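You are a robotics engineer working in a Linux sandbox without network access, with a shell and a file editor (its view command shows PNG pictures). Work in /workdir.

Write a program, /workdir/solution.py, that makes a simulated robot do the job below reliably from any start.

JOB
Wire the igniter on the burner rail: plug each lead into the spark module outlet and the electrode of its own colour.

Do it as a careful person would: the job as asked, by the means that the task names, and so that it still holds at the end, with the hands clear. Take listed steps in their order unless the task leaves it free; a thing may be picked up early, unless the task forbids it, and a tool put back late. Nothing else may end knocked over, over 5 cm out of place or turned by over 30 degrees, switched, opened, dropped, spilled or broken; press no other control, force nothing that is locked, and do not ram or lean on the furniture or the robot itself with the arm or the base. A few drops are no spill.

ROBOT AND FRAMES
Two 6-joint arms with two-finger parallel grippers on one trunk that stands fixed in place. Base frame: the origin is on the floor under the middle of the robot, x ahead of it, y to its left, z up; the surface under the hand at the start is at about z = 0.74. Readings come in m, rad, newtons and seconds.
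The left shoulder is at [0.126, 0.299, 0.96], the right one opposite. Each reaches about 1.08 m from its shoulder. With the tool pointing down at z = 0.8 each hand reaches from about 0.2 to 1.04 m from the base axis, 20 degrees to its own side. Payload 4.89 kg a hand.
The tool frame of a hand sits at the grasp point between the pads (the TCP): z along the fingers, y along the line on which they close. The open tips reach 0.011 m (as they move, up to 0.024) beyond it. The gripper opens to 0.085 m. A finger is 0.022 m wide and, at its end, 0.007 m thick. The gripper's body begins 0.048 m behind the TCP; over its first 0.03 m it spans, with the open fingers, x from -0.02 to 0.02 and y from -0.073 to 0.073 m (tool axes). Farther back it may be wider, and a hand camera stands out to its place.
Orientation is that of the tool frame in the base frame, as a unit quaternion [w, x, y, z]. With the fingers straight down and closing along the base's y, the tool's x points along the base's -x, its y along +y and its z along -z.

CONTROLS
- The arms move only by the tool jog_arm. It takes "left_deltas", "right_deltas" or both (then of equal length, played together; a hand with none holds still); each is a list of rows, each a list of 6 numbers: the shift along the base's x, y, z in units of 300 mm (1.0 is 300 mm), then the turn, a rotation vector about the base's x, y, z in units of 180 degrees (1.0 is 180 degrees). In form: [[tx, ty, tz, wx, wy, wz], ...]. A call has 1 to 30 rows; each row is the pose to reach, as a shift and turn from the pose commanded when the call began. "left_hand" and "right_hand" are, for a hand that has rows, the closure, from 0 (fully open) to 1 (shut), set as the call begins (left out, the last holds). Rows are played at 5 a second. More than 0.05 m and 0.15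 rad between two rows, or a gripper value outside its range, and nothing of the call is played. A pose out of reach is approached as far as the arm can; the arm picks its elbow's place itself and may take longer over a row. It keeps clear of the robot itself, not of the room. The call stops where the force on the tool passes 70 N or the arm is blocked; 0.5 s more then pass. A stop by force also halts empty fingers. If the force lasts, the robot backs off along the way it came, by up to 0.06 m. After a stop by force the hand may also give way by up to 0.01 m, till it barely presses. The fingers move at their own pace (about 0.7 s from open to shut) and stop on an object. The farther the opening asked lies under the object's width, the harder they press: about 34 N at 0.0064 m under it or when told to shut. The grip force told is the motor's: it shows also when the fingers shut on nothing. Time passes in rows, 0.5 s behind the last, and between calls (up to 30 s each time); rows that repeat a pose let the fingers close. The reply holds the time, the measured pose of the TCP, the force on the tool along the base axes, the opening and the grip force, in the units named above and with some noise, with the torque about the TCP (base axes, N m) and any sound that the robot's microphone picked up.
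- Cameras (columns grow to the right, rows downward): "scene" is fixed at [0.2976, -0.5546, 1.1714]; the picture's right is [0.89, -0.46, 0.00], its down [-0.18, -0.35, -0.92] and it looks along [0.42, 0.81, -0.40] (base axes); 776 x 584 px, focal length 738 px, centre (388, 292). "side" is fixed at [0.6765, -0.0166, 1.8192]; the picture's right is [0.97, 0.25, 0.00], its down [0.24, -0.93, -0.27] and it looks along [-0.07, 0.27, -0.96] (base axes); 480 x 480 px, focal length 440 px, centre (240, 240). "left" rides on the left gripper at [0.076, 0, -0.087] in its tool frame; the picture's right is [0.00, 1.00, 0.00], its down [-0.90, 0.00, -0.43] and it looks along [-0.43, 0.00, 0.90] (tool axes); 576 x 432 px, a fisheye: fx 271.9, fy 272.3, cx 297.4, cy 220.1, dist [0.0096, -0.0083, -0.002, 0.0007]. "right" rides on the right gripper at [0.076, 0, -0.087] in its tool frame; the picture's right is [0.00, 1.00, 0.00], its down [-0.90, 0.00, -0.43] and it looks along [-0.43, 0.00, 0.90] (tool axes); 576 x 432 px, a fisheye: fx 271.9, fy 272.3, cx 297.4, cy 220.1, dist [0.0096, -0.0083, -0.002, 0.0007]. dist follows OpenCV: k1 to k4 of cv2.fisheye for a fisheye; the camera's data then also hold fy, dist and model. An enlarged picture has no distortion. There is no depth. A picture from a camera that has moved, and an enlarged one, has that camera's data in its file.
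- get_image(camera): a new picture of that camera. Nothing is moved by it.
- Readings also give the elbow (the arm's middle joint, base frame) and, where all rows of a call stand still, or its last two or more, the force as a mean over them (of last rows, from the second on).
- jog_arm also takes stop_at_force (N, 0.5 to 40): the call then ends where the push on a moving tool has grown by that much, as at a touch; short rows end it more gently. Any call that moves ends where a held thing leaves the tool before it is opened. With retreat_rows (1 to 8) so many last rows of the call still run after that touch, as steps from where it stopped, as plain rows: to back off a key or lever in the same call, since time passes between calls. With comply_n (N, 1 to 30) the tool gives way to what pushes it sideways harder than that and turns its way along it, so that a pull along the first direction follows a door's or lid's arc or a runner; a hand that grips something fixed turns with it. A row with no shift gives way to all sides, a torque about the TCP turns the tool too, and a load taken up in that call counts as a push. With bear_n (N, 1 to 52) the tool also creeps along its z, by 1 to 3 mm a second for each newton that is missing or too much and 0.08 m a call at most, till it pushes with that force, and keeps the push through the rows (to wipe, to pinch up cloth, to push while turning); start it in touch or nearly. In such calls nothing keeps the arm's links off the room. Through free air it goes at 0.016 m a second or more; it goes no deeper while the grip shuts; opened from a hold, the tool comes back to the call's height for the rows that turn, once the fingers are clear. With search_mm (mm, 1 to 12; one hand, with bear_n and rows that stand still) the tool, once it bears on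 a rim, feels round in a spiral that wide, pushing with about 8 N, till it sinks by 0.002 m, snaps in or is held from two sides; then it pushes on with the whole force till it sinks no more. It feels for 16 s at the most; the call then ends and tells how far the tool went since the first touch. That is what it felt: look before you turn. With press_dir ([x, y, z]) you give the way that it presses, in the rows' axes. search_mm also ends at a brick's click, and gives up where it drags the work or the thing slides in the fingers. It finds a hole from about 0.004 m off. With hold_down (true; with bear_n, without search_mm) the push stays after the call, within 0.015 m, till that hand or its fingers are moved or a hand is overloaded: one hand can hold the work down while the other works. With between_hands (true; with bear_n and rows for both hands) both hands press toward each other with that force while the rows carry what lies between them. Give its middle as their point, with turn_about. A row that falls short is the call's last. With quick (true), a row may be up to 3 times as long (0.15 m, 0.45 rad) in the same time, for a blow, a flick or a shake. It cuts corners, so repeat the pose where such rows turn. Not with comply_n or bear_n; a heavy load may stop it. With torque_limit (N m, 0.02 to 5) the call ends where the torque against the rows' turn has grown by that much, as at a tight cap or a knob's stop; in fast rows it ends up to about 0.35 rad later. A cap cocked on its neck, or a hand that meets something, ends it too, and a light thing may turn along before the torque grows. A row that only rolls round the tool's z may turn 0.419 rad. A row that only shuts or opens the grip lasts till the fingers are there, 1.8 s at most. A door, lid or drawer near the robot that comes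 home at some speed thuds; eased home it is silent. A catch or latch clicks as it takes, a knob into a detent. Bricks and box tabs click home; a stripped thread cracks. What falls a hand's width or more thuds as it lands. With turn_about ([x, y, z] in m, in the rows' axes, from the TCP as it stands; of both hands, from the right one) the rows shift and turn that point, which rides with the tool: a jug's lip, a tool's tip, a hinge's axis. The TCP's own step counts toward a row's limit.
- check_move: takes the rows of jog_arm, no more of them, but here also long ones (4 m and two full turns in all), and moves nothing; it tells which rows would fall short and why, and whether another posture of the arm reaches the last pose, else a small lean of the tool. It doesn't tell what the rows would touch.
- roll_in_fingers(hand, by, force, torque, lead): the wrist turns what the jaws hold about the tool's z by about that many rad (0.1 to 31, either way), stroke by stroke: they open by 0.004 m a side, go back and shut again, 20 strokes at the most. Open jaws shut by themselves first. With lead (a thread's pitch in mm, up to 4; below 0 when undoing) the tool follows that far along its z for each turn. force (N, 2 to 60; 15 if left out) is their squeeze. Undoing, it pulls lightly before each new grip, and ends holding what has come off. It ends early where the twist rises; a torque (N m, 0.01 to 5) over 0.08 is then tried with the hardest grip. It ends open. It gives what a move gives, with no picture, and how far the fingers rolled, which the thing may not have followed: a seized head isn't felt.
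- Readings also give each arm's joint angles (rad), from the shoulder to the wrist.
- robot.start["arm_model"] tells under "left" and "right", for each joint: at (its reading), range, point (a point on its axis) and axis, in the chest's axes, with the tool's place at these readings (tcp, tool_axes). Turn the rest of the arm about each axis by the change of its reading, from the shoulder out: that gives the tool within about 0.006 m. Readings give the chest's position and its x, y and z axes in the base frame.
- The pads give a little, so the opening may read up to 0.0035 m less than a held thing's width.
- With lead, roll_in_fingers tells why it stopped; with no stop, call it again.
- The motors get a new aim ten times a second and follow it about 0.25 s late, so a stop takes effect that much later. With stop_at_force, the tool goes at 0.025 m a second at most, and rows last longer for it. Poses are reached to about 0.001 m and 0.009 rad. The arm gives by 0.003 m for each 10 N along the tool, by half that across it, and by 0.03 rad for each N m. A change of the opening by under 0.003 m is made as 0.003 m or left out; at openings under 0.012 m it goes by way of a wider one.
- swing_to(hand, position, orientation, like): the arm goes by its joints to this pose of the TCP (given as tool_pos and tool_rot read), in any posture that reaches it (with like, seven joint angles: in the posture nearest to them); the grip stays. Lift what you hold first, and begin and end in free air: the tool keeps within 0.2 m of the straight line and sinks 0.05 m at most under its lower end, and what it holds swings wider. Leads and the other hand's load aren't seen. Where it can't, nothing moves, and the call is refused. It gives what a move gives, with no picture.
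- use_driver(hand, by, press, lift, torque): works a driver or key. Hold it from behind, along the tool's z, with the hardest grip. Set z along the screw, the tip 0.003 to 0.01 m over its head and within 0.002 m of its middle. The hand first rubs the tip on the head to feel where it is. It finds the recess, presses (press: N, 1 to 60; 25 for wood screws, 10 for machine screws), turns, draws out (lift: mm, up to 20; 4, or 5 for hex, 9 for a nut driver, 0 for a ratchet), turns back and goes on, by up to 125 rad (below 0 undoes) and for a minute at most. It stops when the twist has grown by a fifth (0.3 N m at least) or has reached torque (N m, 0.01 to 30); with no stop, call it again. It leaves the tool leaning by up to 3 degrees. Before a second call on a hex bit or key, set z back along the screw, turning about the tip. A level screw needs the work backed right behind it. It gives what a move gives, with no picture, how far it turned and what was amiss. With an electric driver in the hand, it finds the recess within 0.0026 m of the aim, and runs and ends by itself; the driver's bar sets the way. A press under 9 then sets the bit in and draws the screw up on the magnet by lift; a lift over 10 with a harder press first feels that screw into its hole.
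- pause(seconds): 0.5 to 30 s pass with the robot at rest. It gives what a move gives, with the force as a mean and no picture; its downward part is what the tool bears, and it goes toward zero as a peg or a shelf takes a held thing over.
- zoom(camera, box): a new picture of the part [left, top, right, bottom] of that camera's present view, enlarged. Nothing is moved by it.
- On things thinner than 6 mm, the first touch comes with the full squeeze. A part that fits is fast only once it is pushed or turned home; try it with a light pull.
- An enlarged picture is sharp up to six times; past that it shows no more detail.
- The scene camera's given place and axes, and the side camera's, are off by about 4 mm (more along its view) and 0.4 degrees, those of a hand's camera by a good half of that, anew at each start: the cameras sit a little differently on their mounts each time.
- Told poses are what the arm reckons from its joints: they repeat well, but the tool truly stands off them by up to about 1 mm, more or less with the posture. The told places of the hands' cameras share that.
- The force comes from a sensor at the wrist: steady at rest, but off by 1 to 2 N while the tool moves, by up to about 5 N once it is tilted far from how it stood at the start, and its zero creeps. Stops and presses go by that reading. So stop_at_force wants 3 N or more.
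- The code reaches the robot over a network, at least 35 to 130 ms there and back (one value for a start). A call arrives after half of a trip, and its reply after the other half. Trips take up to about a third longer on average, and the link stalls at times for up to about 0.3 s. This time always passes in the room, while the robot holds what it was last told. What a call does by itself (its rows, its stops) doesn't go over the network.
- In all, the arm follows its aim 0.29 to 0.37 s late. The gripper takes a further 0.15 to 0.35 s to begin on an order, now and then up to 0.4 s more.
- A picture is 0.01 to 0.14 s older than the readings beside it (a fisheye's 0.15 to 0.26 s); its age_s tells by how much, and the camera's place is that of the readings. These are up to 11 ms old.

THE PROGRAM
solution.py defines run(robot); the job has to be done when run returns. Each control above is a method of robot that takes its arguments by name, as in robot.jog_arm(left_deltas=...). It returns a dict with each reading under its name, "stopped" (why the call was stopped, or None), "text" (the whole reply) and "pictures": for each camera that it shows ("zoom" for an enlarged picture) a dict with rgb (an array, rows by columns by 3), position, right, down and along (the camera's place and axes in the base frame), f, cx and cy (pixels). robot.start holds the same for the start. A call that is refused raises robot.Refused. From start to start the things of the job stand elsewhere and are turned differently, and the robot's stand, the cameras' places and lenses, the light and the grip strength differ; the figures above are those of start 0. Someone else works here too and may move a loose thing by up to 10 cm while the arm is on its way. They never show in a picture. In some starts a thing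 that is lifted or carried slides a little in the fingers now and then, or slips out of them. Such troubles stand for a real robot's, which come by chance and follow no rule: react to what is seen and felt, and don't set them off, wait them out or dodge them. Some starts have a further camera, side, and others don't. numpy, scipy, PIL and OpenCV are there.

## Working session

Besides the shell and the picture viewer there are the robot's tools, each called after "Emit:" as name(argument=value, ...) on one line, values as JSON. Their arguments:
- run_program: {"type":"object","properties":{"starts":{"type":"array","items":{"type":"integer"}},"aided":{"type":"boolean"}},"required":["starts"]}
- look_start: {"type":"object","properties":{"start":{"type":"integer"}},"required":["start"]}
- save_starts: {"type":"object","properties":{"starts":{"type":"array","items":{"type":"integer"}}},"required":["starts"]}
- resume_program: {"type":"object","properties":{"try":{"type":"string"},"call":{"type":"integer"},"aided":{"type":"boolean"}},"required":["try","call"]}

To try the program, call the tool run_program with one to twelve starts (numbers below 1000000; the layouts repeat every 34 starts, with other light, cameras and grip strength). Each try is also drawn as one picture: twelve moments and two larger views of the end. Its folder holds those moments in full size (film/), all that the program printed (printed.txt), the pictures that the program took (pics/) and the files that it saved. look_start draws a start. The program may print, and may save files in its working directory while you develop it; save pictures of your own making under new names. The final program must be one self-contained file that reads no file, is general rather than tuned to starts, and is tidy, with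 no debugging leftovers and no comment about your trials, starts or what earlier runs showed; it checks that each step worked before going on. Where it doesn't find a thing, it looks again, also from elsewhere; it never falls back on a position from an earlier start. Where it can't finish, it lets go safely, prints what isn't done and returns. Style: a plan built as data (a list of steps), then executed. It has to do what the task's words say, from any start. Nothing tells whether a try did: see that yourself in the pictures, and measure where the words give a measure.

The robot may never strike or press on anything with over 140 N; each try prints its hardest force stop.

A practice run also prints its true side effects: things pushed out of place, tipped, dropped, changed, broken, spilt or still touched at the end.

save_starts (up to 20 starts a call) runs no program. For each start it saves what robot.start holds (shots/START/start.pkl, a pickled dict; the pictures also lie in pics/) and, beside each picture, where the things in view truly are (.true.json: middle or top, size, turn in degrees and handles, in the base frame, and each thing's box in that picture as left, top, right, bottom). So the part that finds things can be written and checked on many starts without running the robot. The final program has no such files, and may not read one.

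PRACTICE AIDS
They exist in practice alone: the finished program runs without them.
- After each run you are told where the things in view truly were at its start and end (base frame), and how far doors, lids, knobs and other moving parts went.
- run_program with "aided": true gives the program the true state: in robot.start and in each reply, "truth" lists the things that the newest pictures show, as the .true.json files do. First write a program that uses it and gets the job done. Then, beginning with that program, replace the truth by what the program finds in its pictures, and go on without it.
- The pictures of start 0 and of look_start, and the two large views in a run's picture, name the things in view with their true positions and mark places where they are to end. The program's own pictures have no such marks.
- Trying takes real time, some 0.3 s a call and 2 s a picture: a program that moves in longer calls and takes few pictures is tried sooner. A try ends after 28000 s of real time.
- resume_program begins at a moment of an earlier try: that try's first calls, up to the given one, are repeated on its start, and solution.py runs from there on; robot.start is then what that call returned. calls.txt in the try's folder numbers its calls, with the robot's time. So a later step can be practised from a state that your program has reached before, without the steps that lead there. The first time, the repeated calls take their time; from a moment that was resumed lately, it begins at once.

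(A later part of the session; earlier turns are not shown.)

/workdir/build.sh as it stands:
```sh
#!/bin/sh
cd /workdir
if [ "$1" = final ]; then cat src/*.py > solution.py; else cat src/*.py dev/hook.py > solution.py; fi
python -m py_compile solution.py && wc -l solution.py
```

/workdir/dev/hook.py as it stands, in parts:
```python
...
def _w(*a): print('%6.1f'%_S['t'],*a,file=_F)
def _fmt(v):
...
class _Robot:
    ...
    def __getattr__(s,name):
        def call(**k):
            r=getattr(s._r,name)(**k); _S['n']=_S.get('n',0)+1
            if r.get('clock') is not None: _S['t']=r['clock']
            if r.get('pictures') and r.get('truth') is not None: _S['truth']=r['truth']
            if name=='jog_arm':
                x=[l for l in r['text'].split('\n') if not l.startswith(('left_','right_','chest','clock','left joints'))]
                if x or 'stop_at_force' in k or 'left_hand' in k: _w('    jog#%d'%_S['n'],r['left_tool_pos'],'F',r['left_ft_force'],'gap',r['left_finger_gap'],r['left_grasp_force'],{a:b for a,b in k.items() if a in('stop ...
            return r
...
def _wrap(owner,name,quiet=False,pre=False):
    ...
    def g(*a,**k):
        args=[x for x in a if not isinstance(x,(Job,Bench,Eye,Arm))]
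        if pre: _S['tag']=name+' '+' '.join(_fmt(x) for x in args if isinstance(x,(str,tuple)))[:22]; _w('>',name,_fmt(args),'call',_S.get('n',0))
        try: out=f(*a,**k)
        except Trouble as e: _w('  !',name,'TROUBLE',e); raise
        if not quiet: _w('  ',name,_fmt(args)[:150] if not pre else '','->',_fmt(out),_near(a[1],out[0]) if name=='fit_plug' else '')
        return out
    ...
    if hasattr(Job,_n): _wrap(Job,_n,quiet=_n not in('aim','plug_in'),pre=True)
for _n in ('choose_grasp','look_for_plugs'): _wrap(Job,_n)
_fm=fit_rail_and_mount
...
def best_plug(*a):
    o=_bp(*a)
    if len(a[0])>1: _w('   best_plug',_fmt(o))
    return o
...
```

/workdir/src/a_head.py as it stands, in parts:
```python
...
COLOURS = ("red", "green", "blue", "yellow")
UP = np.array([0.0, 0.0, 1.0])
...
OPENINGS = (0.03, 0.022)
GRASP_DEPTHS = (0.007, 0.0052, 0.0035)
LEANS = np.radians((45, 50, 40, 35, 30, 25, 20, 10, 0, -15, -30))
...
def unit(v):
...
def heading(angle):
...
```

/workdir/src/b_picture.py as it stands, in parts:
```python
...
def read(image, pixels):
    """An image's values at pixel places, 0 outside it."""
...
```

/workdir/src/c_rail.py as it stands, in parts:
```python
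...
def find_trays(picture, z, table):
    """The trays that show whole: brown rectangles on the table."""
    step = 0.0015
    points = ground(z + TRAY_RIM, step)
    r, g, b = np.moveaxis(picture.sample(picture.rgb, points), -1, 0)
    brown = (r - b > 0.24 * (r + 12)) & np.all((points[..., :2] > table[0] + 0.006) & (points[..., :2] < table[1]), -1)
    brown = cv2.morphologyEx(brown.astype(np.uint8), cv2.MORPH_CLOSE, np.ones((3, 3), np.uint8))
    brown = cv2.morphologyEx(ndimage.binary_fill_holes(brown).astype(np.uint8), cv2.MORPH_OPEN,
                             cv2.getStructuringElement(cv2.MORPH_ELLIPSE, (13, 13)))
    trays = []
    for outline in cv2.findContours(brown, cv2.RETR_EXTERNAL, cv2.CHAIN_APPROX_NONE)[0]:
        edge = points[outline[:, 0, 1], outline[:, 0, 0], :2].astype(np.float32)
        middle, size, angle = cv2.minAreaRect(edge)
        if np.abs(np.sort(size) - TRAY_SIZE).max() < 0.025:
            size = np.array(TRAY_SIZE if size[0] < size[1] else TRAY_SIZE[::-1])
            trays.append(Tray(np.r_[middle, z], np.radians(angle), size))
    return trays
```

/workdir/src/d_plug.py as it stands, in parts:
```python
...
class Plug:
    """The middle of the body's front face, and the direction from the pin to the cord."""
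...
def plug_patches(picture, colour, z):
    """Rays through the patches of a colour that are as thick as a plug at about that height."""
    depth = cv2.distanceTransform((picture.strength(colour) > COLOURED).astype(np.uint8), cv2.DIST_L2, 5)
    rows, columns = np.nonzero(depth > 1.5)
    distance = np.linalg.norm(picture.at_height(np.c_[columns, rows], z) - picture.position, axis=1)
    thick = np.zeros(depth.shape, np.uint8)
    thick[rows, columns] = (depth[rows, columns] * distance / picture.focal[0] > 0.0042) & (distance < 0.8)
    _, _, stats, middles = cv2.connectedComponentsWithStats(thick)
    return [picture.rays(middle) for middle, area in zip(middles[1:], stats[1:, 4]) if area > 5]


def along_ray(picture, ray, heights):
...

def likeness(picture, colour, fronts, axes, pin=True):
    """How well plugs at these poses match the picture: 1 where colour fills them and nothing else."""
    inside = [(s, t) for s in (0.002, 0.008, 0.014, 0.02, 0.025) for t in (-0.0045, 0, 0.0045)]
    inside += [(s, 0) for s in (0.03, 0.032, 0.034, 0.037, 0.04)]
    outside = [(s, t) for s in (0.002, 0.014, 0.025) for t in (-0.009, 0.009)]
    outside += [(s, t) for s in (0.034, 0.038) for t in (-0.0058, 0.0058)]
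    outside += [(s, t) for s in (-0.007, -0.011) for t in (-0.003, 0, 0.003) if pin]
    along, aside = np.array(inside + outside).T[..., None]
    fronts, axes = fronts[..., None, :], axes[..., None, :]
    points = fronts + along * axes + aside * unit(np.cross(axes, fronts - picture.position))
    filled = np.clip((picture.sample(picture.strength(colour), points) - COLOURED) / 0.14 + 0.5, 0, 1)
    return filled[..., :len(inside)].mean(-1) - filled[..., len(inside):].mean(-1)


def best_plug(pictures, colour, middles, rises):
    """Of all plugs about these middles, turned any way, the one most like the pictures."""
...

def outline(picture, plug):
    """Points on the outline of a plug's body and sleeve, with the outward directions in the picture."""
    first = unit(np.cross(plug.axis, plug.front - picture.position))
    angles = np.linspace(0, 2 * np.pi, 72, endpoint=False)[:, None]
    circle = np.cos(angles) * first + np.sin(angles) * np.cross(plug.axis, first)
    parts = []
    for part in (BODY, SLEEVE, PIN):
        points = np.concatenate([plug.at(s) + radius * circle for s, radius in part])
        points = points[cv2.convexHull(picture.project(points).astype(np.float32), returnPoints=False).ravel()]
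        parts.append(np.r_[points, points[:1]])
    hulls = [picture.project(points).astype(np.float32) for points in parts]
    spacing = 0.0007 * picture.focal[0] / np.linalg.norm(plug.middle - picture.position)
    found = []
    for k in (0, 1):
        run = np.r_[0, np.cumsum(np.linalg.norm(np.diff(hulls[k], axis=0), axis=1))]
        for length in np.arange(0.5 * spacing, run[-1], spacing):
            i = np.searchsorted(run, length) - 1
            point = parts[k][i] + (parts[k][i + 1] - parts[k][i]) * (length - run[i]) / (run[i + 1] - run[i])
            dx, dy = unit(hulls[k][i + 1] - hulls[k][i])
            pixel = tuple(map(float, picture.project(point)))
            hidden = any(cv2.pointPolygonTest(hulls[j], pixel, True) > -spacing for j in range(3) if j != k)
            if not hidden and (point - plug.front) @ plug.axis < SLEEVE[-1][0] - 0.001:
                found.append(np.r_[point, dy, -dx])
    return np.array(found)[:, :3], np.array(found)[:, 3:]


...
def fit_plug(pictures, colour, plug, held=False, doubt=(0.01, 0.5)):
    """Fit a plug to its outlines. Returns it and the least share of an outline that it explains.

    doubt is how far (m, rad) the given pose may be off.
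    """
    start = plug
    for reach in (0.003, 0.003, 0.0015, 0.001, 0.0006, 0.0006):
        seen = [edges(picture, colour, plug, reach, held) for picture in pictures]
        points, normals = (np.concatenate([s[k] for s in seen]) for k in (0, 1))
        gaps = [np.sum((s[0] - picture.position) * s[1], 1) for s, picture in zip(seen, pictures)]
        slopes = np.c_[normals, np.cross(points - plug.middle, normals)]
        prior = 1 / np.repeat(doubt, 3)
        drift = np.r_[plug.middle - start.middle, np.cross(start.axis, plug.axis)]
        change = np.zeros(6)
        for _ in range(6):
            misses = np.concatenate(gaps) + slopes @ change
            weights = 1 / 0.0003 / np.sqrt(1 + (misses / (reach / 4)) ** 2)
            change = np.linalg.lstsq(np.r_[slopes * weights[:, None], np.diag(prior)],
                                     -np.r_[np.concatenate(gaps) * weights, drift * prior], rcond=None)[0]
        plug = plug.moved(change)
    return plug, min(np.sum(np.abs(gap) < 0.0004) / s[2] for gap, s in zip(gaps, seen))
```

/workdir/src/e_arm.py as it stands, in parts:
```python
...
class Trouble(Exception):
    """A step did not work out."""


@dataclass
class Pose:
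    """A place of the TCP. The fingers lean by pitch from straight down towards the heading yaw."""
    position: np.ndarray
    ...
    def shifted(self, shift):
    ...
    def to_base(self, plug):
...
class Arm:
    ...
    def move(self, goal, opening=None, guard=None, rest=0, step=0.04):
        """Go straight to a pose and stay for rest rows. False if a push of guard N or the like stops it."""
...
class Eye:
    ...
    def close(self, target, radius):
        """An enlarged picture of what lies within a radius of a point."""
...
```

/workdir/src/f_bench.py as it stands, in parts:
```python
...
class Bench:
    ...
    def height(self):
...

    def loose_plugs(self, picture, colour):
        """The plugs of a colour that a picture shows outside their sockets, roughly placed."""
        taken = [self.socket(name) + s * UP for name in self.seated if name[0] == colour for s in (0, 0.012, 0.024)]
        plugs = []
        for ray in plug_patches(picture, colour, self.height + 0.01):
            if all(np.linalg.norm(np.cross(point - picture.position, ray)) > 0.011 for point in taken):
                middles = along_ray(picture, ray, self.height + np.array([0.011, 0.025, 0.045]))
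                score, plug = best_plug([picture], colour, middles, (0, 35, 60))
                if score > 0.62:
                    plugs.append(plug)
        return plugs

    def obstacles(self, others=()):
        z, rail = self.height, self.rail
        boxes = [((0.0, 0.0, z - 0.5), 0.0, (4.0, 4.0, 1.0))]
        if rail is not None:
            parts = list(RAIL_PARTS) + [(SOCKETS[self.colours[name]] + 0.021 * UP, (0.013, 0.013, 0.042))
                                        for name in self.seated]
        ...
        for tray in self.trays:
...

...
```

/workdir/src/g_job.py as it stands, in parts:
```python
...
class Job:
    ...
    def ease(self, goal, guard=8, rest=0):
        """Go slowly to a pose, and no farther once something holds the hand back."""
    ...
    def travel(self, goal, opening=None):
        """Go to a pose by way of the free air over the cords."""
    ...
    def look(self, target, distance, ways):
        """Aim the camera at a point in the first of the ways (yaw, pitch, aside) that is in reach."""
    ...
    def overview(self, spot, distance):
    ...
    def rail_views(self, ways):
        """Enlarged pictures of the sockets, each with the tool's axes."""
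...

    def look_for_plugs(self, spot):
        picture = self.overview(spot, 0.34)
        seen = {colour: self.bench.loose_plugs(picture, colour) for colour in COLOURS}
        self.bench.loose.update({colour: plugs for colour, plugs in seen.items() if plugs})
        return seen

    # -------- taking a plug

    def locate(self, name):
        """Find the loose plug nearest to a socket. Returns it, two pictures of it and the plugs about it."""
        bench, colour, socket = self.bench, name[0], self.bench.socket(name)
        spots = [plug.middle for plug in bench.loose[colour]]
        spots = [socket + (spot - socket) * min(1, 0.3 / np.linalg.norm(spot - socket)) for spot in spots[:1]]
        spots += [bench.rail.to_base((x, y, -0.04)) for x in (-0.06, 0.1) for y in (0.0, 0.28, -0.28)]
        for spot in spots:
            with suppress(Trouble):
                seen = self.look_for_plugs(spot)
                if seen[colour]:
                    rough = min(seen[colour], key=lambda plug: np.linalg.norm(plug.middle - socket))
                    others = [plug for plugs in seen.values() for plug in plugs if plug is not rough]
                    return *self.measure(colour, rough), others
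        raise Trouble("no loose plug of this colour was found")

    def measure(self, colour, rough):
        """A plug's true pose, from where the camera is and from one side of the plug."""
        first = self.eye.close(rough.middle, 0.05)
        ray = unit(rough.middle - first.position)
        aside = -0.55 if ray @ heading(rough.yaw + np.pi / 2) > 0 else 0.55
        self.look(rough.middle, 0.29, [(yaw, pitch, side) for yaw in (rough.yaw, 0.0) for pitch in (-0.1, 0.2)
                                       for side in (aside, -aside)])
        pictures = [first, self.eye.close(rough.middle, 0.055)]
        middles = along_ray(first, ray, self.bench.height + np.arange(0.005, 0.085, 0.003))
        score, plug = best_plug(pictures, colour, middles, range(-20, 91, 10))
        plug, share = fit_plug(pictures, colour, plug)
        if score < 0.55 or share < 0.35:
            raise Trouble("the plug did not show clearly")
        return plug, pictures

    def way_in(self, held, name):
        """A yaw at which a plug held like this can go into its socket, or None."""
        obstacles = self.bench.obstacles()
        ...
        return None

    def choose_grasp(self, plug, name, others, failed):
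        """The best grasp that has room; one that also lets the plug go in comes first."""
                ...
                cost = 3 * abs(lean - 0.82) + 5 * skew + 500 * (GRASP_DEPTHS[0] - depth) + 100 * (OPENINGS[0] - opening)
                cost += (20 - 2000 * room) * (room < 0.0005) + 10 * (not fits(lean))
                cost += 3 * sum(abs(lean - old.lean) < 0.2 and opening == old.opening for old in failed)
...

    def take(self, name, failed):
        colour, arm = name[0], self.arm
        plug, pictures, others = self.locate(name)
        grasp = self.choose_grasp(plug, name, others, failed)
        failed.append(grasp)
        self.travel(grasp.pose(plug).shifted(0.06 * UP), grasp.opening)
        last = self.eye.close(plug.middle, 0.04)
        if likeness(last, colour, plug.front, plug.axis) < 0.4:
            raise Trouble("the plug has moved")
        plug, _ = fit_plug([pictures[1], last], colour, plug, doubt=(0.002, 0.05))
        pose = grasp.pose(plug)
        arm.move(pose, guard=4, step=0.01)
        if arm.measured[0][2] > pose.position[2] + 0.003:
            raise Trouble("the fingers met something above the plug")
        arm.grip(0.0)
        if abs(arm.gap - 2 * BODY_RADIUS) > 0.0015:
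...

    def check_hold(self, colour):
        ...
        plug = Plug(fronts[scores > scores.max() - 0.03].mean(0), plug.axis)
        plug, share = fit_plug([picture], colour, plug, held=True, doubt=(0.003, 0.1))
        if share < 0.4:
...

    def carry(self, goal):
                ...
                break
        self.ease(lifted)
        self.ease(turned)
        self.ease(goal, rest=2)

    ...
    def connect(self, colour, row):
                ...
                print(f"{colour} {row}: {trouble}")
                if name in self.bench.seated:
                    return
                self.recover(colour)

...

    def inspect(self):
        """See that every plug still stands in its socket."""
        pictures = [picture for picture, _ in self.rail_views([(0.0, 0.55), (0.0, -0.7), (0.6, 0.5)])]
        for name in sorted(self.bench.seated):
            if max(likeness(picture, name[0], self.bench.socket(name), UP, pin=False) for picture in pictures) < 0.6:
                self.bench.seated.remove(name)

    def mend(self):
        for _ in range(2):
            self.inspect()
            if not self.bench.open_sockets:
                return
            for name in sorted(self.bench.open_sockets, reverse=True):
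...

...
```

```bash
cd /workdir && python - <<'EOF'
def sub(f,a,b):
    s=open(f).read(); assert s.count(a)==1,(f,a,s.count(a)); open(f,'w').write(s.replace(a,b))
def between(f,a,b,new):
    s=open(f).read(); i=s.index(a); j=s.index(b,i); open(f,'w').write(s[:i]+new+s[j:])
sub('src/d_plug.py','''Returns it and the least share of an outline that it explains.''','''Returns it and the share of each outline that it explains.''')
sub('src/d_plug.py','''return plug, min(np.sum(np.abs(gap) < 0.0004) / s[2] for gap, s in zip(gaps, seen))''','''return plug, np.array([np.sum(np.abs(gap) < 0.0005) / s[2] for gap, s in zip(gaps, seen)])''')
sub('src/d_plug.py',"axes, pin=True):","axes):")
sub('src/d_plug.py'," if pin]","]")
sub('src/d_plug.py','''def outline(picture, plug):''','''def plug_on_ray(picture, colour, ray, z):
    """The likeliest plug that a single picture shows along a ray, over a table at that height."""
    return best_plug([picture], colour, along_ray(picture, ray, z + np.array([0.011, 0.025, 0.045])), (0, 35, 60))


def outline(picture, plug):''')
sub('src/c_rail.py','''    """The trays that show whole: brown rectangles on the table."""''','''    """The trays that show whole and near: brown rectangles on the table."""''')
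sub('src/c_rail.py','''.max() < 0.025:''','''.max() < 0.02 and np.linalg.norm(middle - picture.position[:2]) < 0.25:''')
between('src/f_bench.py','    def loose_plugs','    def obstacles','''    def loose_plugs(self, picture, colour, on_sockets=False):
        """What looks like a loose plug of a colour, as (likeness, rough pose).

        A socket's coloured cap looks much the same, so open sockets are left out unless asked for.
        """
        taken = [self.socket(name) + s * UP for name in self.seated if name[0] == colour for s in (0, 0.015, 0.03)]
        taken += [self.socket(name) for name in self.open_sockets if name[0] == colour and not on_sockets]
        found = [plug_on_ray(picture, colour, ray, self.height) for ray in plug_patches(picture, colour, self.height)
                 if all(np.linalg.norm(np.cross(point - picture.position, ray)) > 0.013 for point in taken)]
        return [(score, plug) for score, plug in found if score > 0.55]

''')
sub('src/d_plug.py','''"""Rays through the patches of a colour that are as thick as a plug at about that height."""''','''"""Rays through the near patches of a colour that are as thick as a plug on a table at that height."""''')
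sub('src/d_plug.py',"(distance < 0.8)","(distance < 0.55)")
between('src/g_job.py','    def look_for_plugs','    def way_in','''    def look_for_plugs(self, spot):
        """Take an overview, and note the plugs that show clearly in it."""
        picture = self.overview(spot, 0.34)
        seen = {colour: [plug for score, plug in self.bench.loose_plugs(picture, colour) if score > 0.89]
                for colour in COLOURS}
        self.bench.loose.update({colour: plugs for colour, plugs in seen.items() if plugs})
        return picture, [plug for plugs in seen.values() for plug in plugs]

    # -------- taking a plug

    def locate(self, name):
        """Find the loose plug nearest to a socket. Returns it, a picture from its side and the other plugs."""
        bench, colour, socket = self.bench, name[0], self.bench.socket(name)
        spots = sorted((plug.middle - socket for plug in bench.loose[colour]), key=np.linalg.norm)[:1]
        spots = [socket + spot * min(1, 0.33 / np.linalg.norm(spot)) for spot in spots]
        spots += [bench.rail.to_base((x, y, -0.04)) for x in (-0.07, 0.1) for y in (0.0, 0.28, -0.28)]
        for lenient, spot in product((False, True), spots):
            with suppress(Trouble):
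                picture, plugs = self.look_for_plugs(spot)
                found = bench.loose_plugs(picture, colour, on_sockets=lenient)
                found.sort(key=lambda item: 4 * max(0.9 - item[0], 0) + np.linalg.norm(item[1].middle - socket))
                for _, rough in found[:3]:
                    first = self.eye.close(rough.middle, 0.05)
                    score, plug = plug_on_ray(first, colour, unit(rough.middle - first.position), bench.height)
                    plug, (share,) = fit_plug([first], colour, plug)
                    if score + share > (1.15 if lenient else 1.55):
                        others = [other for other in plugs if np.linalg.norm(other.middle - rough.middle) > 0.005]
                        return *self.measure(colour, plug, first), others
        raise Lost("no loose plug of this colour was found")

    def measure(self, colour, rough, first):
        """A plug's true pose, from a first picture and a second one from the plug's side."""
        ray = unit(rough.middle - first.position)
        aside = -0.55 if ray @ heading(rough.yaw + np.pi / 2) > 0 else 0.55
        self.look(rough.middle, 0.29, [(yaw, pitch, side) for yaw in (rough.yaw, 0.0) for pitch in (-0.1, 0.2)
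                                       for side in (aside, -aside)])
        second = self.eye.close(rough.middle, 0.055)
        middles = along_ray(first, ray, self.bench.height + np.arange(0.005, 0.085, 0.003))
        score, plug = best_plug([first, second], colour, middles, range(-20, 91, 10))
        plug, shares = fit_plug([first, second], colour, plug)
        if score < 0.6 or shares.min() < 0.35:
            raise Trouble("the plug did not show clearly")
        return plug, second

''')
between('src/g_job.py','    def take(','        arm.move(pose, guard=4','''    def take(self, name, failed):
        colour, arm = name[0], self.arm
        plug, side, others = self.locate(name)
        grasp = self.choose_grasp(plug, name, others, failed)
        self.travel(grasp.pose(plug).shifted(0.06 * UP), grasp.opening)
        last = self.eye.close(plug.middle, 0.04)
        if likeness(last, colour, plug.front, plug.axis) < 0.4:
            failed.append(grasp)
            raise Trouble("the plug has moved")
        plug, _ = fit_plug([side, last], colour, plug, doubt=(0.002, 0.05))
        grasp = self.choose_grasp(plug, name, others, failed)
        failed.append(grasp)
        pose = grasp.pose(plug)
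        arm.move(pose.shifted(0.05 * UP), grasp.opening)
''')
sub('src/g_job.py',"plug, share = fit_plug([picture], colour, plug, held=True","plug, (share,) = fit_plug([picture], colour, plug, held=True")
sub('src/g_job.py',"        self.ease(lifted)\n","        self.arm.move(start.shifted(0.012 * UP))\n        self.ease(lifted)\n")
sub('src/g_job.py',"(room < 0.0005)","(room < 0.0003)")
sub('src/a_head.py',"GRASP_DEPTHS = (0.007, 0.0052, 0.0035)","GRASP_DEPTHS = (0.007, 0.006, 0.005, 0.0035)")
sub('src/e_arm.py','''    """A step did not work out."""
''','''    """A step did not work out."""


class Lost(Trouble):
    """A thing was not found, although it was looked for everywhere."""
''')
sub('src/g_job.py',"                if name in self.bench.seated:\n","                if name in self.bench.seated or isinstance(trouble, Lost):\n")
between('src/g_job.py','    def inspect(','    def mend','''    def inspect(self):
        """See that every plug still stands right down in its socket."""
        pictures = [picture for picture, _ in self.rail_views([(0.0, 0.6), (0.7, 0.6), (-0.7, 0.6)])]
        for name in sorted(self.bench.seated):
            socket = self.bench.socket(name)
            fits = [fit_plug(pictures, name[0], Plug(socket + lift * UP, UP), doubt=(0.003, 0.01))
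                    for lift in (0.0, 0.005, 0.01)]
            plug, shares = max(fits, key=lambda fit: fit[1].sum())
            if shares.max() < 0.25 or plug.front[2] > socket[2] + 0.003:
                self.bench.seated.remove(name)

''')
sub('dev/hook.py',"            if r.get('clock') is not None: _S['t']=r['clock']\n","            if r.get('clock') is not None: _S['t']=r['clock']\n            if _S['t']>900: raise SystemError('development time limit')\n")
sub('dev/hook.py',"for _n in ('choose_grasp','look_for_plugs'): _wrap(Job,_n)","_wrap(Job,'choose_grasp')")
sub('dev/hook.py',"if len(a[0])>1: _w(","if a[0][0].dist is None: _w(")
sub('dev/hook.py',"_fmt(args)[:150] if not pre else ''","_fmt(args[:2])[:70] if not pre else ''")
sub('dev/hook.py',"' | '.join(x)[:330]","' | '.join(x).replace('stopped in row','STOP row').replace('the force on the tool changed by as much as was asked','force').replace('the left tool went since the first touch','sank').split('; the commanded')[0][:250]")
EOF
./build.sh
```

```text
1193 solution.py
```

Emit:
run_program(starts=[0,2,11,27], aided=true)

```text
start 0: the program ran to its end; ended at 457 s after 211 calls; force stops 0; side effects: none; picture: runs/010_start0/film.png
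truly, at the start (base frame, m): yellow igniter lead middle [0.817, 0.678, 0.746]; yellow plug middle [0.716, 0.719, 0.75], turned -100.0 degrees; yellow plug middle [0.708, 0.672, 0.75], turned -100.0 degrees; blue igniter lead middle [0.798, 0.564, 0.746]; blue plug middle [0.697, 0.605, 0.75], turned -100.0 degrees; blue plug middle [0.689, 0.558, 0.75], turned -100.0 degrees; red igniter lead middle [0.701, 0.002, 0.746]; red plug middle [0.594, 0.026, 0.75], turned -90.0 degrees; red plug middle [0.594, -0.022, 0.75], turned -90.0 degrees; green igniter lead middle [0.701, -0.114, 0.746]; green plug middle [0.594, -0.09, 0.75], turned -90.0 degrees; green plug middle [0.594, -0.138, 0.75], turned -90.0 degrees; second lead tray middle [0.668, -0.056, 0.747], turned -90.0 degrees; burner rail middle [0.726, 0.288, 0.766], turned -80.0 degrees; first lead tray middle [0.775, 0.626, 0.747], turned -100.0 degrees
truly, at the end (base frame, m): yellow igniter lead middle [0.752, 0.254, 0.816]; yellow plug middle [0.726, 0.327, 0.803], turned -136.0 degrees; yellow plug middle [0.671, 0.226, 0.803], turned -73.0 degrees; blue igniter lead middle [0.715, 0.177, 0.806]; blue plug middle [0.753, 0.177, 0.803], turned -120.0 degrees; blue plug middle [0.664, 0.26, 0.803], turned -89.0 degrees; red igniter lead middle [0.734, 0.333, 0.847]; red plug middle [0.659, 0.293, 0.803], turned -79.0 degrees; red plug middle [0.712, 0.402, 0.803], turned -45.0 degrees; green igniter lead middle [0.744, 0.322, 0.862]; green plug middle [0.652, 0.327, 0.803], turned -84.0 degrees; green plug middle [0.739, 0.252, 0.803], turned -57.0 degrees; burner rail middle [0.726, 0.288, 0.766], turned -80.0 degrees
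All four leads are plugged in at both ends.

start 2: the program crashed; ended at 912 s after 466 calls; force stops 0; side effects: ig blue lead a is still touched; ig blue lead is still touched; picture: runs/010_start2/film.png
truly, at the start (base frame, m): yellow igniter lead middle [0.8, 0.795, 0.746]; yellow plug middle [0.692, 0.777, 0.75], turned -68.0 degrees; yellow plug middle [0.71, 0.732, 0.75], turned -68.0 degrees; blue igniter lead middle [0.843, 0.687, 0.746]; blue plug middle [0.736, 0.669, 0.75], turned -68.0 degrees; blue plug middle [0.754, 0.625, 0.75], turned -68.0 degrees; red igniter lead middle [0.771, 0.104, 0.746]; red plug middle [0.663, 0.115, 0.75], turned -84.0 degrees; red plug middle [0.668, 0.068, 0.75], turned -84.0 degrees; green igniter lead middle [0.784, -0.012, 0.746]; green plug middle [0.676, 0.0, 0.75], turned -84.0 degrees; green plug middle [0.681, -0.048, 0.75], turned -84.0 degrees; second lead tray middle [0.745, 0.042, 0.747], turned -84.0 degrees; burner rail middle [0.687, 0.377, 0.766], turned -91.0 degrees
truly, at the end (base frame, m): yellow igniter lead middle [0.71, 0.343, 0.82]; yellow plug middle [0.695, 0.415, 0.803], turned -102.0 degrees; yellow plug middle [0.621, 0.327, 0.803], turned -87.0 degrees; blue igniter lead middle [0.683, 0.313, 0.819]; blue plug middle [0.677, 0.266, 0.8], turned -86.0 degrees; blue plug middle [0.622, 0.361, 0.803], turned -93.0 degrees; red igniter lead middle [0.704, 0.415, 0.84]; red plug middle [0.622, 0.395, 0.803], turned -92.0 degrees; red plug middle [0.696, 0.491, 0.803], turned -138.0 degrees; green igniter lead middle [0.63, 0.383, 0.824]; green plug middle [0.693, 0.339, 0.803], turned 121.0 degrees; green plug middle [0.623, 0.429, 0.803], turned 45.0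 degrees; burner rail middle [0.687, 0.377, 0.766], turned -91.0 degrees; second lead tray middle [0.764, 0.085, 0.747], turned -69.0 degrees
blue electrode: the plug would not snap in
blue electrode: no loose plug of this colour was found
green outlet: stopped in row 13 (left hand): the force on the tool changed by as much as was asked; the commanded pose now lies on the row's line, as far along as the tool got
green outlet: the fingers shut to 0.0155 m, which is not a plug's width
green outlet: the fingers shut to 0.0160 m, which is not a plug's width
green outlet: the fingers met something above the plug
green outlet: the fingers met something above the plug
green outlet: the fingers met something above the plug
green electrode: the fingers met something above the plug
green electrode: the plug would not snap in
Traceback (most recent call last):
  File "solution.py", line 1190, in run
    try: _run(_Robot(robot))
         ~~~~^^^^^^^^^^^^^^^
  File "solution.py", line 1100, in run
    step(job, *arguments)
    ~~~~^^^^^^^^^^^^^^^^^
  File "solution.py", line 1085, in mend
    self.connect(*name)
    ~~~~~~~~~~~~^^^^^^^
  File "solution.py", line 1149, in g
    try: out=f(*a,**k)
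             ~^^^^^^^^
  File "solution.py", line 1054, in connect
    if self.plug_in(name):
       ~~~~~~~~~~~~^^^^^^
  File "solution.py", line 1149, in g
    try: out=f(*a,**k)
             ~^^^^^^^^
  File "solution.py", line 1006, in plug_in
    snapped = arm.press(force, search)
  File "solution.py", line 597, in press
    self.jog(np.zeros((11, 6)), bear_n=force, search_mm=search, press_dir=[0, 0, -1])
    ~~~~~~~~^^^^^^^^^^^^^^^^^^^^^^^^^^^^^^^^^^^^^^^^^^^^^^^^^^^^^^^^^^^^^^^^^^^^^^^^^
  File "solution.py", line 572, in jog
    self.reply = self.robot.jog_arm(**{f"{self.side}_deltas": np.array(rows).tolist()}, **options)
                 ~~~~~~~~~~~~~~~~~~^^^^^^^^^^^^^^^^^^^^^^^^^^^^^^^^^^^^^^^^^^^^^^^^^^^^^^^^^^^^^^^
  File "solution.py", line 1137, in call
    if _S['t']>900: raise SystemError('development time limit')
                    ^^^^^^^^^^^^^^^^^^^^^^^^^^^^^^^^^^^^^^^^^^^
SystemError: development time limit

start 11: the program crashed; ended at 903 s after 441 calls; force stops 0; side effects: ig green lead b is still touched; picture: runs/010_start11/film.png
truly, at the start (base frame, m): yellow igniter lead middle [0.742, 0.81, 0.746]; yellow plug middle [0.633, 0.808, 0.75], turned -77.0 degrees; yellow plug middle [0.644, 0.762, 0.75], turned -77.0 degrees; blue igniter lead middle [0.768, 0.697, 0.746]; blue plug middle [0.659, 0.695, 0.75], turned -77.0 degrees; blue plug middle [0.67, 0.649, 0.75], turned -77.0 degrees; red igniter lead middle [0.771, 0.129, 0.746]; red plug middle [0.662, 0.128, 0.75], turned -77.0 degrees; red plug middle [0.673, 0.081, 0.75], turned -77.0 degrees; green igniter lead middle [0.797, 0.015, 0.746]; green plug middle [0.688, 0.015, 0.75], turned -77.0 degrees; green plug middle [0.699, -0.032, 0.75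], turned -77.0 degrees; second lead tray middle [0.753, 0.065, 0.747], turned -77.0 degrees
truly, at the end (base frame, m): yellow igniter lead middle [0.707, 0.363, 0.82]; yellow plug middle [0.693, 0.434, 0.803], turned -149.0 degrees; yellow plug middle [0.613, 0.351, 0.803], turned -93.0 degrees; blue igniter lead middle [0.683, 0.334, 0.81]; blue plug middle [0.679, 0.282, 0.803], turned -144.0 degrees; blue plug middle [0.616, 0.385, 0.803], turned -97.0 degrees; red igniter lead middle [0.703, 0.437, 0.833]; red plug middle [0.619, 0.419, 0.803], turned -93.0 degrees; red plug middle [0.7, 0.509, 0.803], turned -92.0 degrees; green igniter lead middle [0.685, 0.329, 0.849]; green plug middle [0.622, 0.453, 0.803], turned -103.0 degrees; green plug middle [0.634, 0.212, 0.861], turned -116.0 degrees; second lead tray middle [0.753, 0.063, 0.747], turned -77.0 degrees; burner rail middle [0.683, 0.396, 0.766], turned -95.0 degrees
green electrode: the fingers met something above the plug
green electrode: the fingers met something above the plug
Traceback (most recent call last):
  File "solution.py", line 1190, in run
    try: _run(_Robot(robot))
         ~~~~^^^^^^^^^^^^^^^
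  File "solution.py", line 1100, in run
    step(job, *arguments)
    ~~~~^^^^^^^^^^^^^^^^^
  File "solution.py", line 1085, in mend
    self.connect(*name)
    ~~~~~~~~~~~~^^^^^^^
  File "solution.py", line 1149, in g
    try: out=f(*a,**k)
             ~^^^^^^^^
  File "solution.py", line 1056, in connect
    self.lay_down(colour)
    ~~~~~~~~~~~~~^^^^^^^^
  File "solution.py", line 1149, in g
    try: out=f(*a,**k)
             ~^^^^^^^^
  File "solution.py", line 1033, in lay_down
    self.carry(poses[0].at_height(bench.height + CRUISE - 0.04))
    ~~~~~~~~~~^^^^^^^^^^^^^^^^^^^^^^^^^^^^^^^^^^^^^^^^^^^^^^^^^^
  File "solution.py", line 975, in carry
    self.ease(turned)
    ~~~~~~~~~^^^^^^^^
  File "solution.py", line 776, in ease
    if not self.arm.move(goal, guard=guard, rest=rest):
           ~~~~~~~~~~~~~^^^^^^^^^^^^^^^^^^^^^^^^^^^^^^
  File "solution.py", line 584, in move
    if not self.jog(rows, opening, **options):
           ~~~~~~~~^^^^^^^^^^^^^^^^^^^^^^^^^^
  File "solution.py", line 572, in jog
    self.reply = self.robot.jog_arm(**{f"{self.side}_deltas": np.array(rows).tolist()}, **options)
                 ~~~~~~~~~~~~~~~~~~^^^^^^^^^^^^^^^^^^^^^^^^^^^^^^^^^^^^^^^^^^^^^^^^^^^^^^^^^^^^^^^
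  File "solution.py", line 1137, in call
    if _S['t']>900: raise SystemError('development time limit')
                    ^^^^^^^^^^^^^^^^^^^^^^^^^^^^^^^^^^^^^^^^^^^
SystemError: development time limit

start 27: the program ran to its end; ended at 534 s after 247 calls; force stops 0; side effects: none; picture: runs/010_start27/film.png
truly, at the start (base frame, m): yellow igniter lead middle [0.744, 0.795, 0.746]; yellow plug middle [0.638, 0.821, 0.75], turned -92.0 degrees; yellow plug middle [0.636, 0.774, 0.75], turned -92.0 degrees; blue igniter lead middle [0.74, 0.679, 0.746]; blue plug middle [0.635, 0.706, 0.75], turned -92.0 degrees; blue plug middle [0.633, 0.658, 0.75], turned -92.0 degrees; red igniter lead middle [0.821, 0.12, 0.746]; red plug middle [0.712, 0.107, 0.75], turned -71.0 degrees; red plug middle [0.728, 0.062, 0.75], turned -71.0 degrees; green igniter lead middle [0.859, 0.01, 0.746]; green plug middle [0.751, -0.003, 0.75], turned -71.0 degrees; green plug middle [0.767, -0.048, 0.75], turned -71.0 degrees; burner rail middle [0.707, 0.405, 0.766], turned -92.0 degrees
truly, at the end (base frame, m): yellow igniter lead middle [0.733, 0.375, 0.819]; yellow plug middle [0.715, 0.443, 0.803], turned -131.0 degrees; yellow plug middle [0.64, 0.356, 0.803], turned -91.0 degrees; blue igniter lead middle [0.71, 0.348, 0.805]; blue plug middle [0.711, 0.291, 0.803], turned -149.0 degrees; blue plug middle [0.641, 0.39, 0.803], turned -93.0 degrees; red igniter lead middle [0.726, 0.448, 0.831]; red plug middle [0.642, 0.424, 0.803], turned -89.0 degrees; red plug middle [0.717, 0.519, 0.803], turned -98.0 degrees; green igniter lead middle [0.729, 0.445, 0.847]; green plug middle [0.643, 0.458, 0.803], turned -92.0 degrees; green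 plug middle [0.712, 0.367, 0.803], turned -47.0 degrees; burner rail middle [0.707, 0.405, 0.766], turned -92.0 degrees
All four leads are plugged in at both ends.
```

```bash
cd /workdir; cat > dev/sum.sh <<'EOF'
#!/bin/sh
# usage: sum.sh run t0 t1
awk -v a=${2:-0} -v b=${3:-9999} '$1>=a && $1<=b' runs/$1/dbg.txt | grep -E "> (connect|lay_down|recover|inspect)|TROUBLE|choose_grasp|STOP|heard|fit_plug \[\[pic[0-9]+, pic[0-9]+\]|$4XXXX" | sed -E 's/fit_plug .* -> /fit -> /; s/choose_grasp .* -> //; s/: it sank and bears again, or is held from two sides//; s/\(left hand\)//' | cut -c1-200
EOF
chmod +x dev/sum.sh; dev/sum.sh 010_start2 60 640 | uniq -f1 | head -130
```

```text
  72.2     jog#37 [0.5988, 0.3618, 0.8204] F [-4.1, 2.1, -0.5] gap 0.0127 37.8 {'bear_n': 20} sank: [-0.0013, -0.0001, -0.0061] | STOP row 11 
  81.3     jog#42 [0.5992, 0.3623, 0.8146] F [-4.2, 3.9, -1.9] gap 0.0127 38.3 {'bear_n': 24} sank: [-0.0005, -0.0004, -0.0141] | heard: snap | STOP row 11 
  86.1 > connect [blue, electrode] call 44
  96.7    fit -> [Plug(c=[0.713, 0.6075, 0.7507] yaw=-92 rise=9.3), [0.8017, 0.6594]] ERR [-0.0, 0.5, -1.3] rise_true 8
  96.7    Grasp(yaw=-92 lean=45 d=0.0035 o=0.030) 
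 100.5    fit -> [Plug(c=[0.7129, 0.6075, 0.7505] yaw=-92 rise=9.1), [0.6594, 1.0]] ERR [-0.1, 0.5, -1.5] rise_true 8
 100.5    Grasp(yaw=-92 lean=45 d=0.0035 o=0.030) 
 104.5     jog#55 [0.7125, 0.5938, 0.7768] F [-0.1, -2.4, -0.8] gap 0.0305 0.1 {'stop_at_force': 4} STOP row 6 : force
 133.9     jog#65 [0.6617, 0.2657, 0.8204] F [-3.3, 2.5, -0.6] gap 0.0125 37.9 {'bear_n': 20} sank: [-0.0037, 0.0002, -0.0085] | STOP row 11 
 143.7     jog#70 [0.6627, 0.2649, 0.818] F [-4.2, 2.4, -1.0] gap 0.0125 37.6 {'bear_n': 24} sank: [-0.003, -0.0001, -0.0103] | STOP row 11 
 153.2     jog#75 [0.6601, 0.2648, 0.8053] F [-6.9, 1.7, -1.1] gap 0.0 28.0 {'bear_n': 28} sank: [-0.0033, 0.0, -0.0245] | heard: snap | STOP row 11 : the held thing left the tool
 154.2     jog#76 [0.6609, 0.2649, 0.8157] F [-6.5, 2.7, -3.8] gap 0.0 28.3 {} STOP row 3 : the held thing left the tool
 154.2   ! plug_in TROUBLE the plug would not snap in
 154.2 > recover [blue] call 76
 194.2    fit -> [Plug(c=[0.689, 0.2635, 0.8024] yaw=-30 rise=70.9), [0.6633, 0.3429]] ERR [-3.0, 0.5, -0.6] rise_true 89
 194.2   ! measure TROUBLE the plug did not show clearly
 209.0    fit -> [Plug(c=[0.6914, 0.2677, 0.8046] yaw=-75 rise=68.2), [0.0964, 0.4463]] ERR [-0.6, 4.7, 1.6] rise_true 89
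 209.0   ! measure TROUBLE the plug did not show clearly
 219.8    fit -> [Plug(c=[0.6942, 0.262, 0.7975] yaw=146 rise=58.2), [0.3065, 0.4662]] ERR [2.2, -1.0, -5.5] rise_true 89
 219.8   ! measure TROUBLE the plug did not show clearly
 230.0   ! take TROUBLE no loose plug of this colour was found
 230.0 > connect [yellow, outlet] call 135
 237.7    fit -> [Plug(c=[0.7121, 0.731, 0.7497] yaw=21 rise=-0.4), [1.0, 1.0]] ERR [0.1, -1.0, -1.3] rise_true 0
 237.7    Grasp(yaw=21 lean=30 d=0.0060 o=0.030) 
 241.5    fit -> [Plug(c=[0.712, 0.7311, 0.7499] yaw=21 rise=0.2), [1.0, 0.9818]] ERR [-0.0, -0.9, -1.1] rise_true 0
 241.5    Grasp(yaw=21 lean=30 d=0.0060 o=0.030) 
 277.8     jog#155 [0.5985, 0.3281, 0.8154] F [-3.4, 3.1, -0.7] gap 0.0127 37.8 {'bear_n': 20} sank: [-0.0011, -0.0002, -0.0108] | heard: snap | STOP row 11 
 283.4 > connect [yellow, electrode] call 157
 294.0    fit -> [Plug(c=[0.7117, 0.5962, 0.7536] yaw=-98 rise=24.3), [0.763, 1.0]] ERR [-0.3, 0.2, -1.4] rise_true 24
 294.0    Grasp(yaw=-98 lean=45 d=0.0070 o=0.030) 
 297.7    fit -> [Plug(c=[0.712, 0.5961, 0.7541] yaw=-98 rise=24.2), [1.0, 0.9911]] ERR [-0.0, 0.1, -0.9] rise_true 24
 297.7    Grasp(yaw=-98 lean=45 d=0.0070 o=0.030) 
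 324.1     jog#178 [0.6753, 0.4157, 0.8191] F [-2.9, 2.4, -1.0] gap 0.0127 38.2 {'bear_n': 20} sank: [-0.001, 0.0001, -0.0103] | heard: snap | STOP row 11 
 330.0 > connect [red, outlet] call 180
 336.8    fit -> [Plug(c=[0.6632, 0.1151, 0.7497] yaw=6 rise=-0.0), [1.0, 1.0]] ERR [0.2, 0.1, -0.3] rise_true 0
 336.8    Grasp(yaw=6 lean=45 d=0.0060 o=0.030) 
 341.2    fit -> [Plug(c=[0.6633, 0.1146, 0.7505] yaw=6 rise=-0.1), [1.0, 1.0]] ERR [0.3, -0.4, 0.5] rise_true 0
 341.2    Grasp(yaw=6 lean=45 d=0.0070 o=0.030) 
 372.0     jog#201 [0.602, 0.3961, 0.8198] F [-2.8, 1.8, -1.0] gap 0.0127 37.9 {'bear_n': 20} sank: [-0.0009, 0.0002, -0.0111] | heard: snap | STOP row 11 
 377.8 > connect [red, electrode] call 203
 386.5    fit -> [Plug(c=[0.652, 0.1305, 0.7518] yaw=92 rise=14.5), [1.0, 1.0]] ERR [0.0, 0.5, -1.2] rise_true 14
 386.5    Grasp(yaw=92 lean=45 d=0.0070 o=0.030) 
 390.1    fit -> [Plug(c=[0.6524, 0.1305, 0.7525] yaw=92 rise=14.5), [1.0, 1.0]] ERR [0.4, 0.5, -0.5] rise_true 14
 390.1    Grasp(yaw=92 lean=45 d=0.0070 o=0.030) 
 423.0     jog#224 [0.6752, 0.4915, 0.8187] F [-3.6, 1.9, 0.2] gap 0.0127 38.2 {'bear_n': 20} sank: [-0.0014, 0.0, -0.0108] | heard: snap | STOP row 11 
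 428.8 > connect [green, outlet] call 226
 436.8    fit -> [Plug(c=[0.6761, -0.0003, 0.7506] yaw=6 rise=0.1), [0.9917, 0.9007]] ERR [0.1, -0.3, 0.6] rise_true 0
 436.8    Grasp(yaw=6 lean=35 d=0.0070 o=0.030) 
 440.9    fit -> [Plug(c=[0.6763, -0.0004, 0.7507] yaw=6 rise=0.5), [1.0, 1.0]] ERR [0.3, -0.4, 0.7] rise_true 0
 440.9    Grasp(yaw=6 lean=35 d=0.0070 o=0.030) 
 455.8     jog#241 [0.6652, 0.1299, 0.9026] F [-3.5, 2.1, -2.9] gap 0.0127 38.4 {'stop_at_force': 8} STOP row 13 : force
 455.8   ! plug_in TROUBLE stopped in row 13 : the force on the tool changed by as much as was asked; the commanded pose now lies on the row's line, as far along as the tool got
 455.8 > recover [green] call 241
 455.8 > lay_down [green] call 241
 462.4     jog#244 [0.6667, 0.1181, 0.9536] F [1.8, -2.3, 1.1] gap 0.0127 38.1 {'stop_at_force': 8} STOP row 13 : force
 462.4   ! lay_down TROUBLE stopped in row 13 : the force on the tool changed by as much as was asked; the commanded pose now lies on the row's line, as far along as the tool got
 463.6     jog#245 [0.6665, 0.1182, 0.9525] F [2.4, -2.9, 1.0] gap 0.0225 0.0 {} heard: thud
 470.9    fit -> [Plug(c=[0.6181, 0.0785, 0.7506] yaw=-63 rise=-0.1), [1.0, 0.8369]] ERR [0.1, -0.5, 0.6] rise_true 0
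 470.9    Grasp(yaw=-73 lean=50 d=0.0060 o=0.030) 
 475.4    fit -> [Plug(c=[0.6185, 0.0789, 0.7498] yaw=-63 rise=0.2), [0.844, 1.0]] ERR [0.5, -0.1, -0.2] rise_true 0
 475.4    Grasp(yaw=-73 lean=50 d=0.0050 o=0.030) 
 484.9   ! take TROUBLE the fingers shut to 0.0155 m, which is not a plug's width
 484.9 > recover [green] call 257
 499.7    fit -> [Plug(c=[0.6238, 0.0795, 0.7495] yaw=-53 rise=-0.3), [0.8761, 1.0]] ERR [-0.2, 0.5, -0.5] rise_true 0
 499.7    Grasp(yaw=-63 lean=20 d=0.0070 o=0.030) 
 503.5    fit -> [Plug(c=[0.6242, 0.0798, 0.7503] yaw=-53 rise=-0.6), [1.0, 0.9908]] ERR [0.2, 0.8, 0.3] rise_true 0
 503.5    Grasp(yaw=-63 lean=50 d=0.0050 o=0.030) 
 508.4     jog#270 [0.6316, 0.063, 0.7705] F [2.1, -4.6, 0.4] gap 0.0305 0.1 {'stop_at_force': 4} STOP row 6 : force
 514.0   ! take TROUBLE the fingers shut to 0.0160 m, which is not a plug's width
 514.0 > recover [green] call 271
 528.4    fit -> [Plug(c=[0.6305, 0.0798, 0.7493] yaw=-47 rise=-0.5), [0.8158, 1.0]] ERR [-0.5, 0.8, -0.7] rise_true 0
 528.4    Grasp(yaw=-56 lean=20 d=0.0070 o=0.030) 
 532.3    fit -> [Plug(c=[0.6309, 0.0802, 0.7502] yaw=-47 rise=-0.5), [1.0, 0.9541]] ERR [-0.1, 1.2, 0.2] rise_true 0
 532.3    Grasp(yaw=-47 lean=45 d=0.0060 o=0.022) 
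 536.7     jog#284 [0.6432, 0.0677, 0.7776] F [1.4, -4.4, 2.3] gap 0.0215 0.0 {'stop_at_force': 4} STOP row 6 : force
 536.7   ! take TROUBLE the fingers met something above the plug
 536.7 > recover [green] call 284
 550.0    fit -> [Plug(c=[0.6307, 0.0799, 0.7496] yaw=-46 rise=-0.3), [0.8174, 1.0]] ERR [-0.3, -0.1, -0.4] rise_true 0
 550.0    Grasp(yaw=-46 lean=20 d=0.0060 o=0.030) 
 553.8    fit -> [Plug(c=[0.6311, 0.0802, 0.7505] yaw=-46 rise=-0.6), [1.0, 1.0]] ERR [0.1, 0.2, 0.5] rise_true 0
 553.8    Grasp(yaw=-56 lean=30 d=0.0060 o=0.022) 
 557.9     jog#297 [0.6405, 0.0686, 0.779] F [1.4, -2.5, 1.7] gap 0.0215 0.5 {'stop_at_force': 4} STOP row 6 : force
 557.9   ! take TROUBLE the fingers met something above the plug
 557.9 > recover [green] call 297
 571.1    fit -> [Plug(c=[0.6307, 0.0799, 0.7497] yaw=-46 rise=-0.5), [0.887, 1.0]] ERR [-0.3, -0.1, -0.3] rise_true 0
 571.1    Grasp(yaw=-46 lean=20 d=0.0060 o=0.030) 
 574.8    fit -> [Plug(c=[0.6311, 0.0803, 0.7506] yaw=-46 rise=-0.7), [1.0, 0.9636]] ERR [0.1, 0.3, 0.6] rise_true 0
 574.8    Grasp(yaw=-46 lean=20 d=0.0070 o=0.030) 
 578.5     jog#310 [0.6392, 0.0714, 0.7787] F [1.4, -1.6, 1.7] gap 0.0295 0.3 {'stop_at_force': 4} STOP row 6 : force
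 578.5   ! take TROUBLE the fingers met something above the plug
 578.5 > recover [green] call 310
 581.5 > connect [green, electrode] call 312
 591.6    fit -> [Plug(c=[0.6319, 0.0812, 0.7507] yaw=-45 rise=-0.4), [0.8261, 1.0]] ERR [-0.1, 0.2, 0.7] rise_true 0
 591.6    Grasp(yaw=-55 lean=50 d=0.0060 o=0.030) 
 596.2    fit -> [Plug(c=[0.632, 0.0812, 0.7507] yaw=-45 rise=-0.6), [1.0, 0.9153]] ERR [-0.0, 0.2, 0.7] rise_true 0
 596.2    Grasp(yaw=-55 lean=50 d=0.0060 o=0.030) 
 600.0     jog#323 [0.6419, 0.0662, 0.7764] F [1.7, -4.4, 1.4] gap 0.03 0.3 {'stop_at_force': 4} STOP row 6 : force
 600.0   ! take TROUBLE the fingers met something above the plug
 600.0 > recover [green] call 323
 613.6    fit -> [Plug(c=[0.6346, 0.083, 0.7498] yaw=-45 rise=-0.3), [0.886, 1.0]] ERR [-0.4, 0.0, -0.2] rise_true 0
 613.6    Grasp(yaw=-36 lean=45 d=0.0035 o=0.022) 
 617.5    fit -> [Plug(c=[0.6349, 0.0832, 0.7504] yaw=-45 rise=-0.6), [1.0, 1.0]] ERR [-0.1, 0.2, 0.4] rise_true 0
 617.5    Grasp(yaw=-36 lean=40 d=0.0035 o=0.022) 
```

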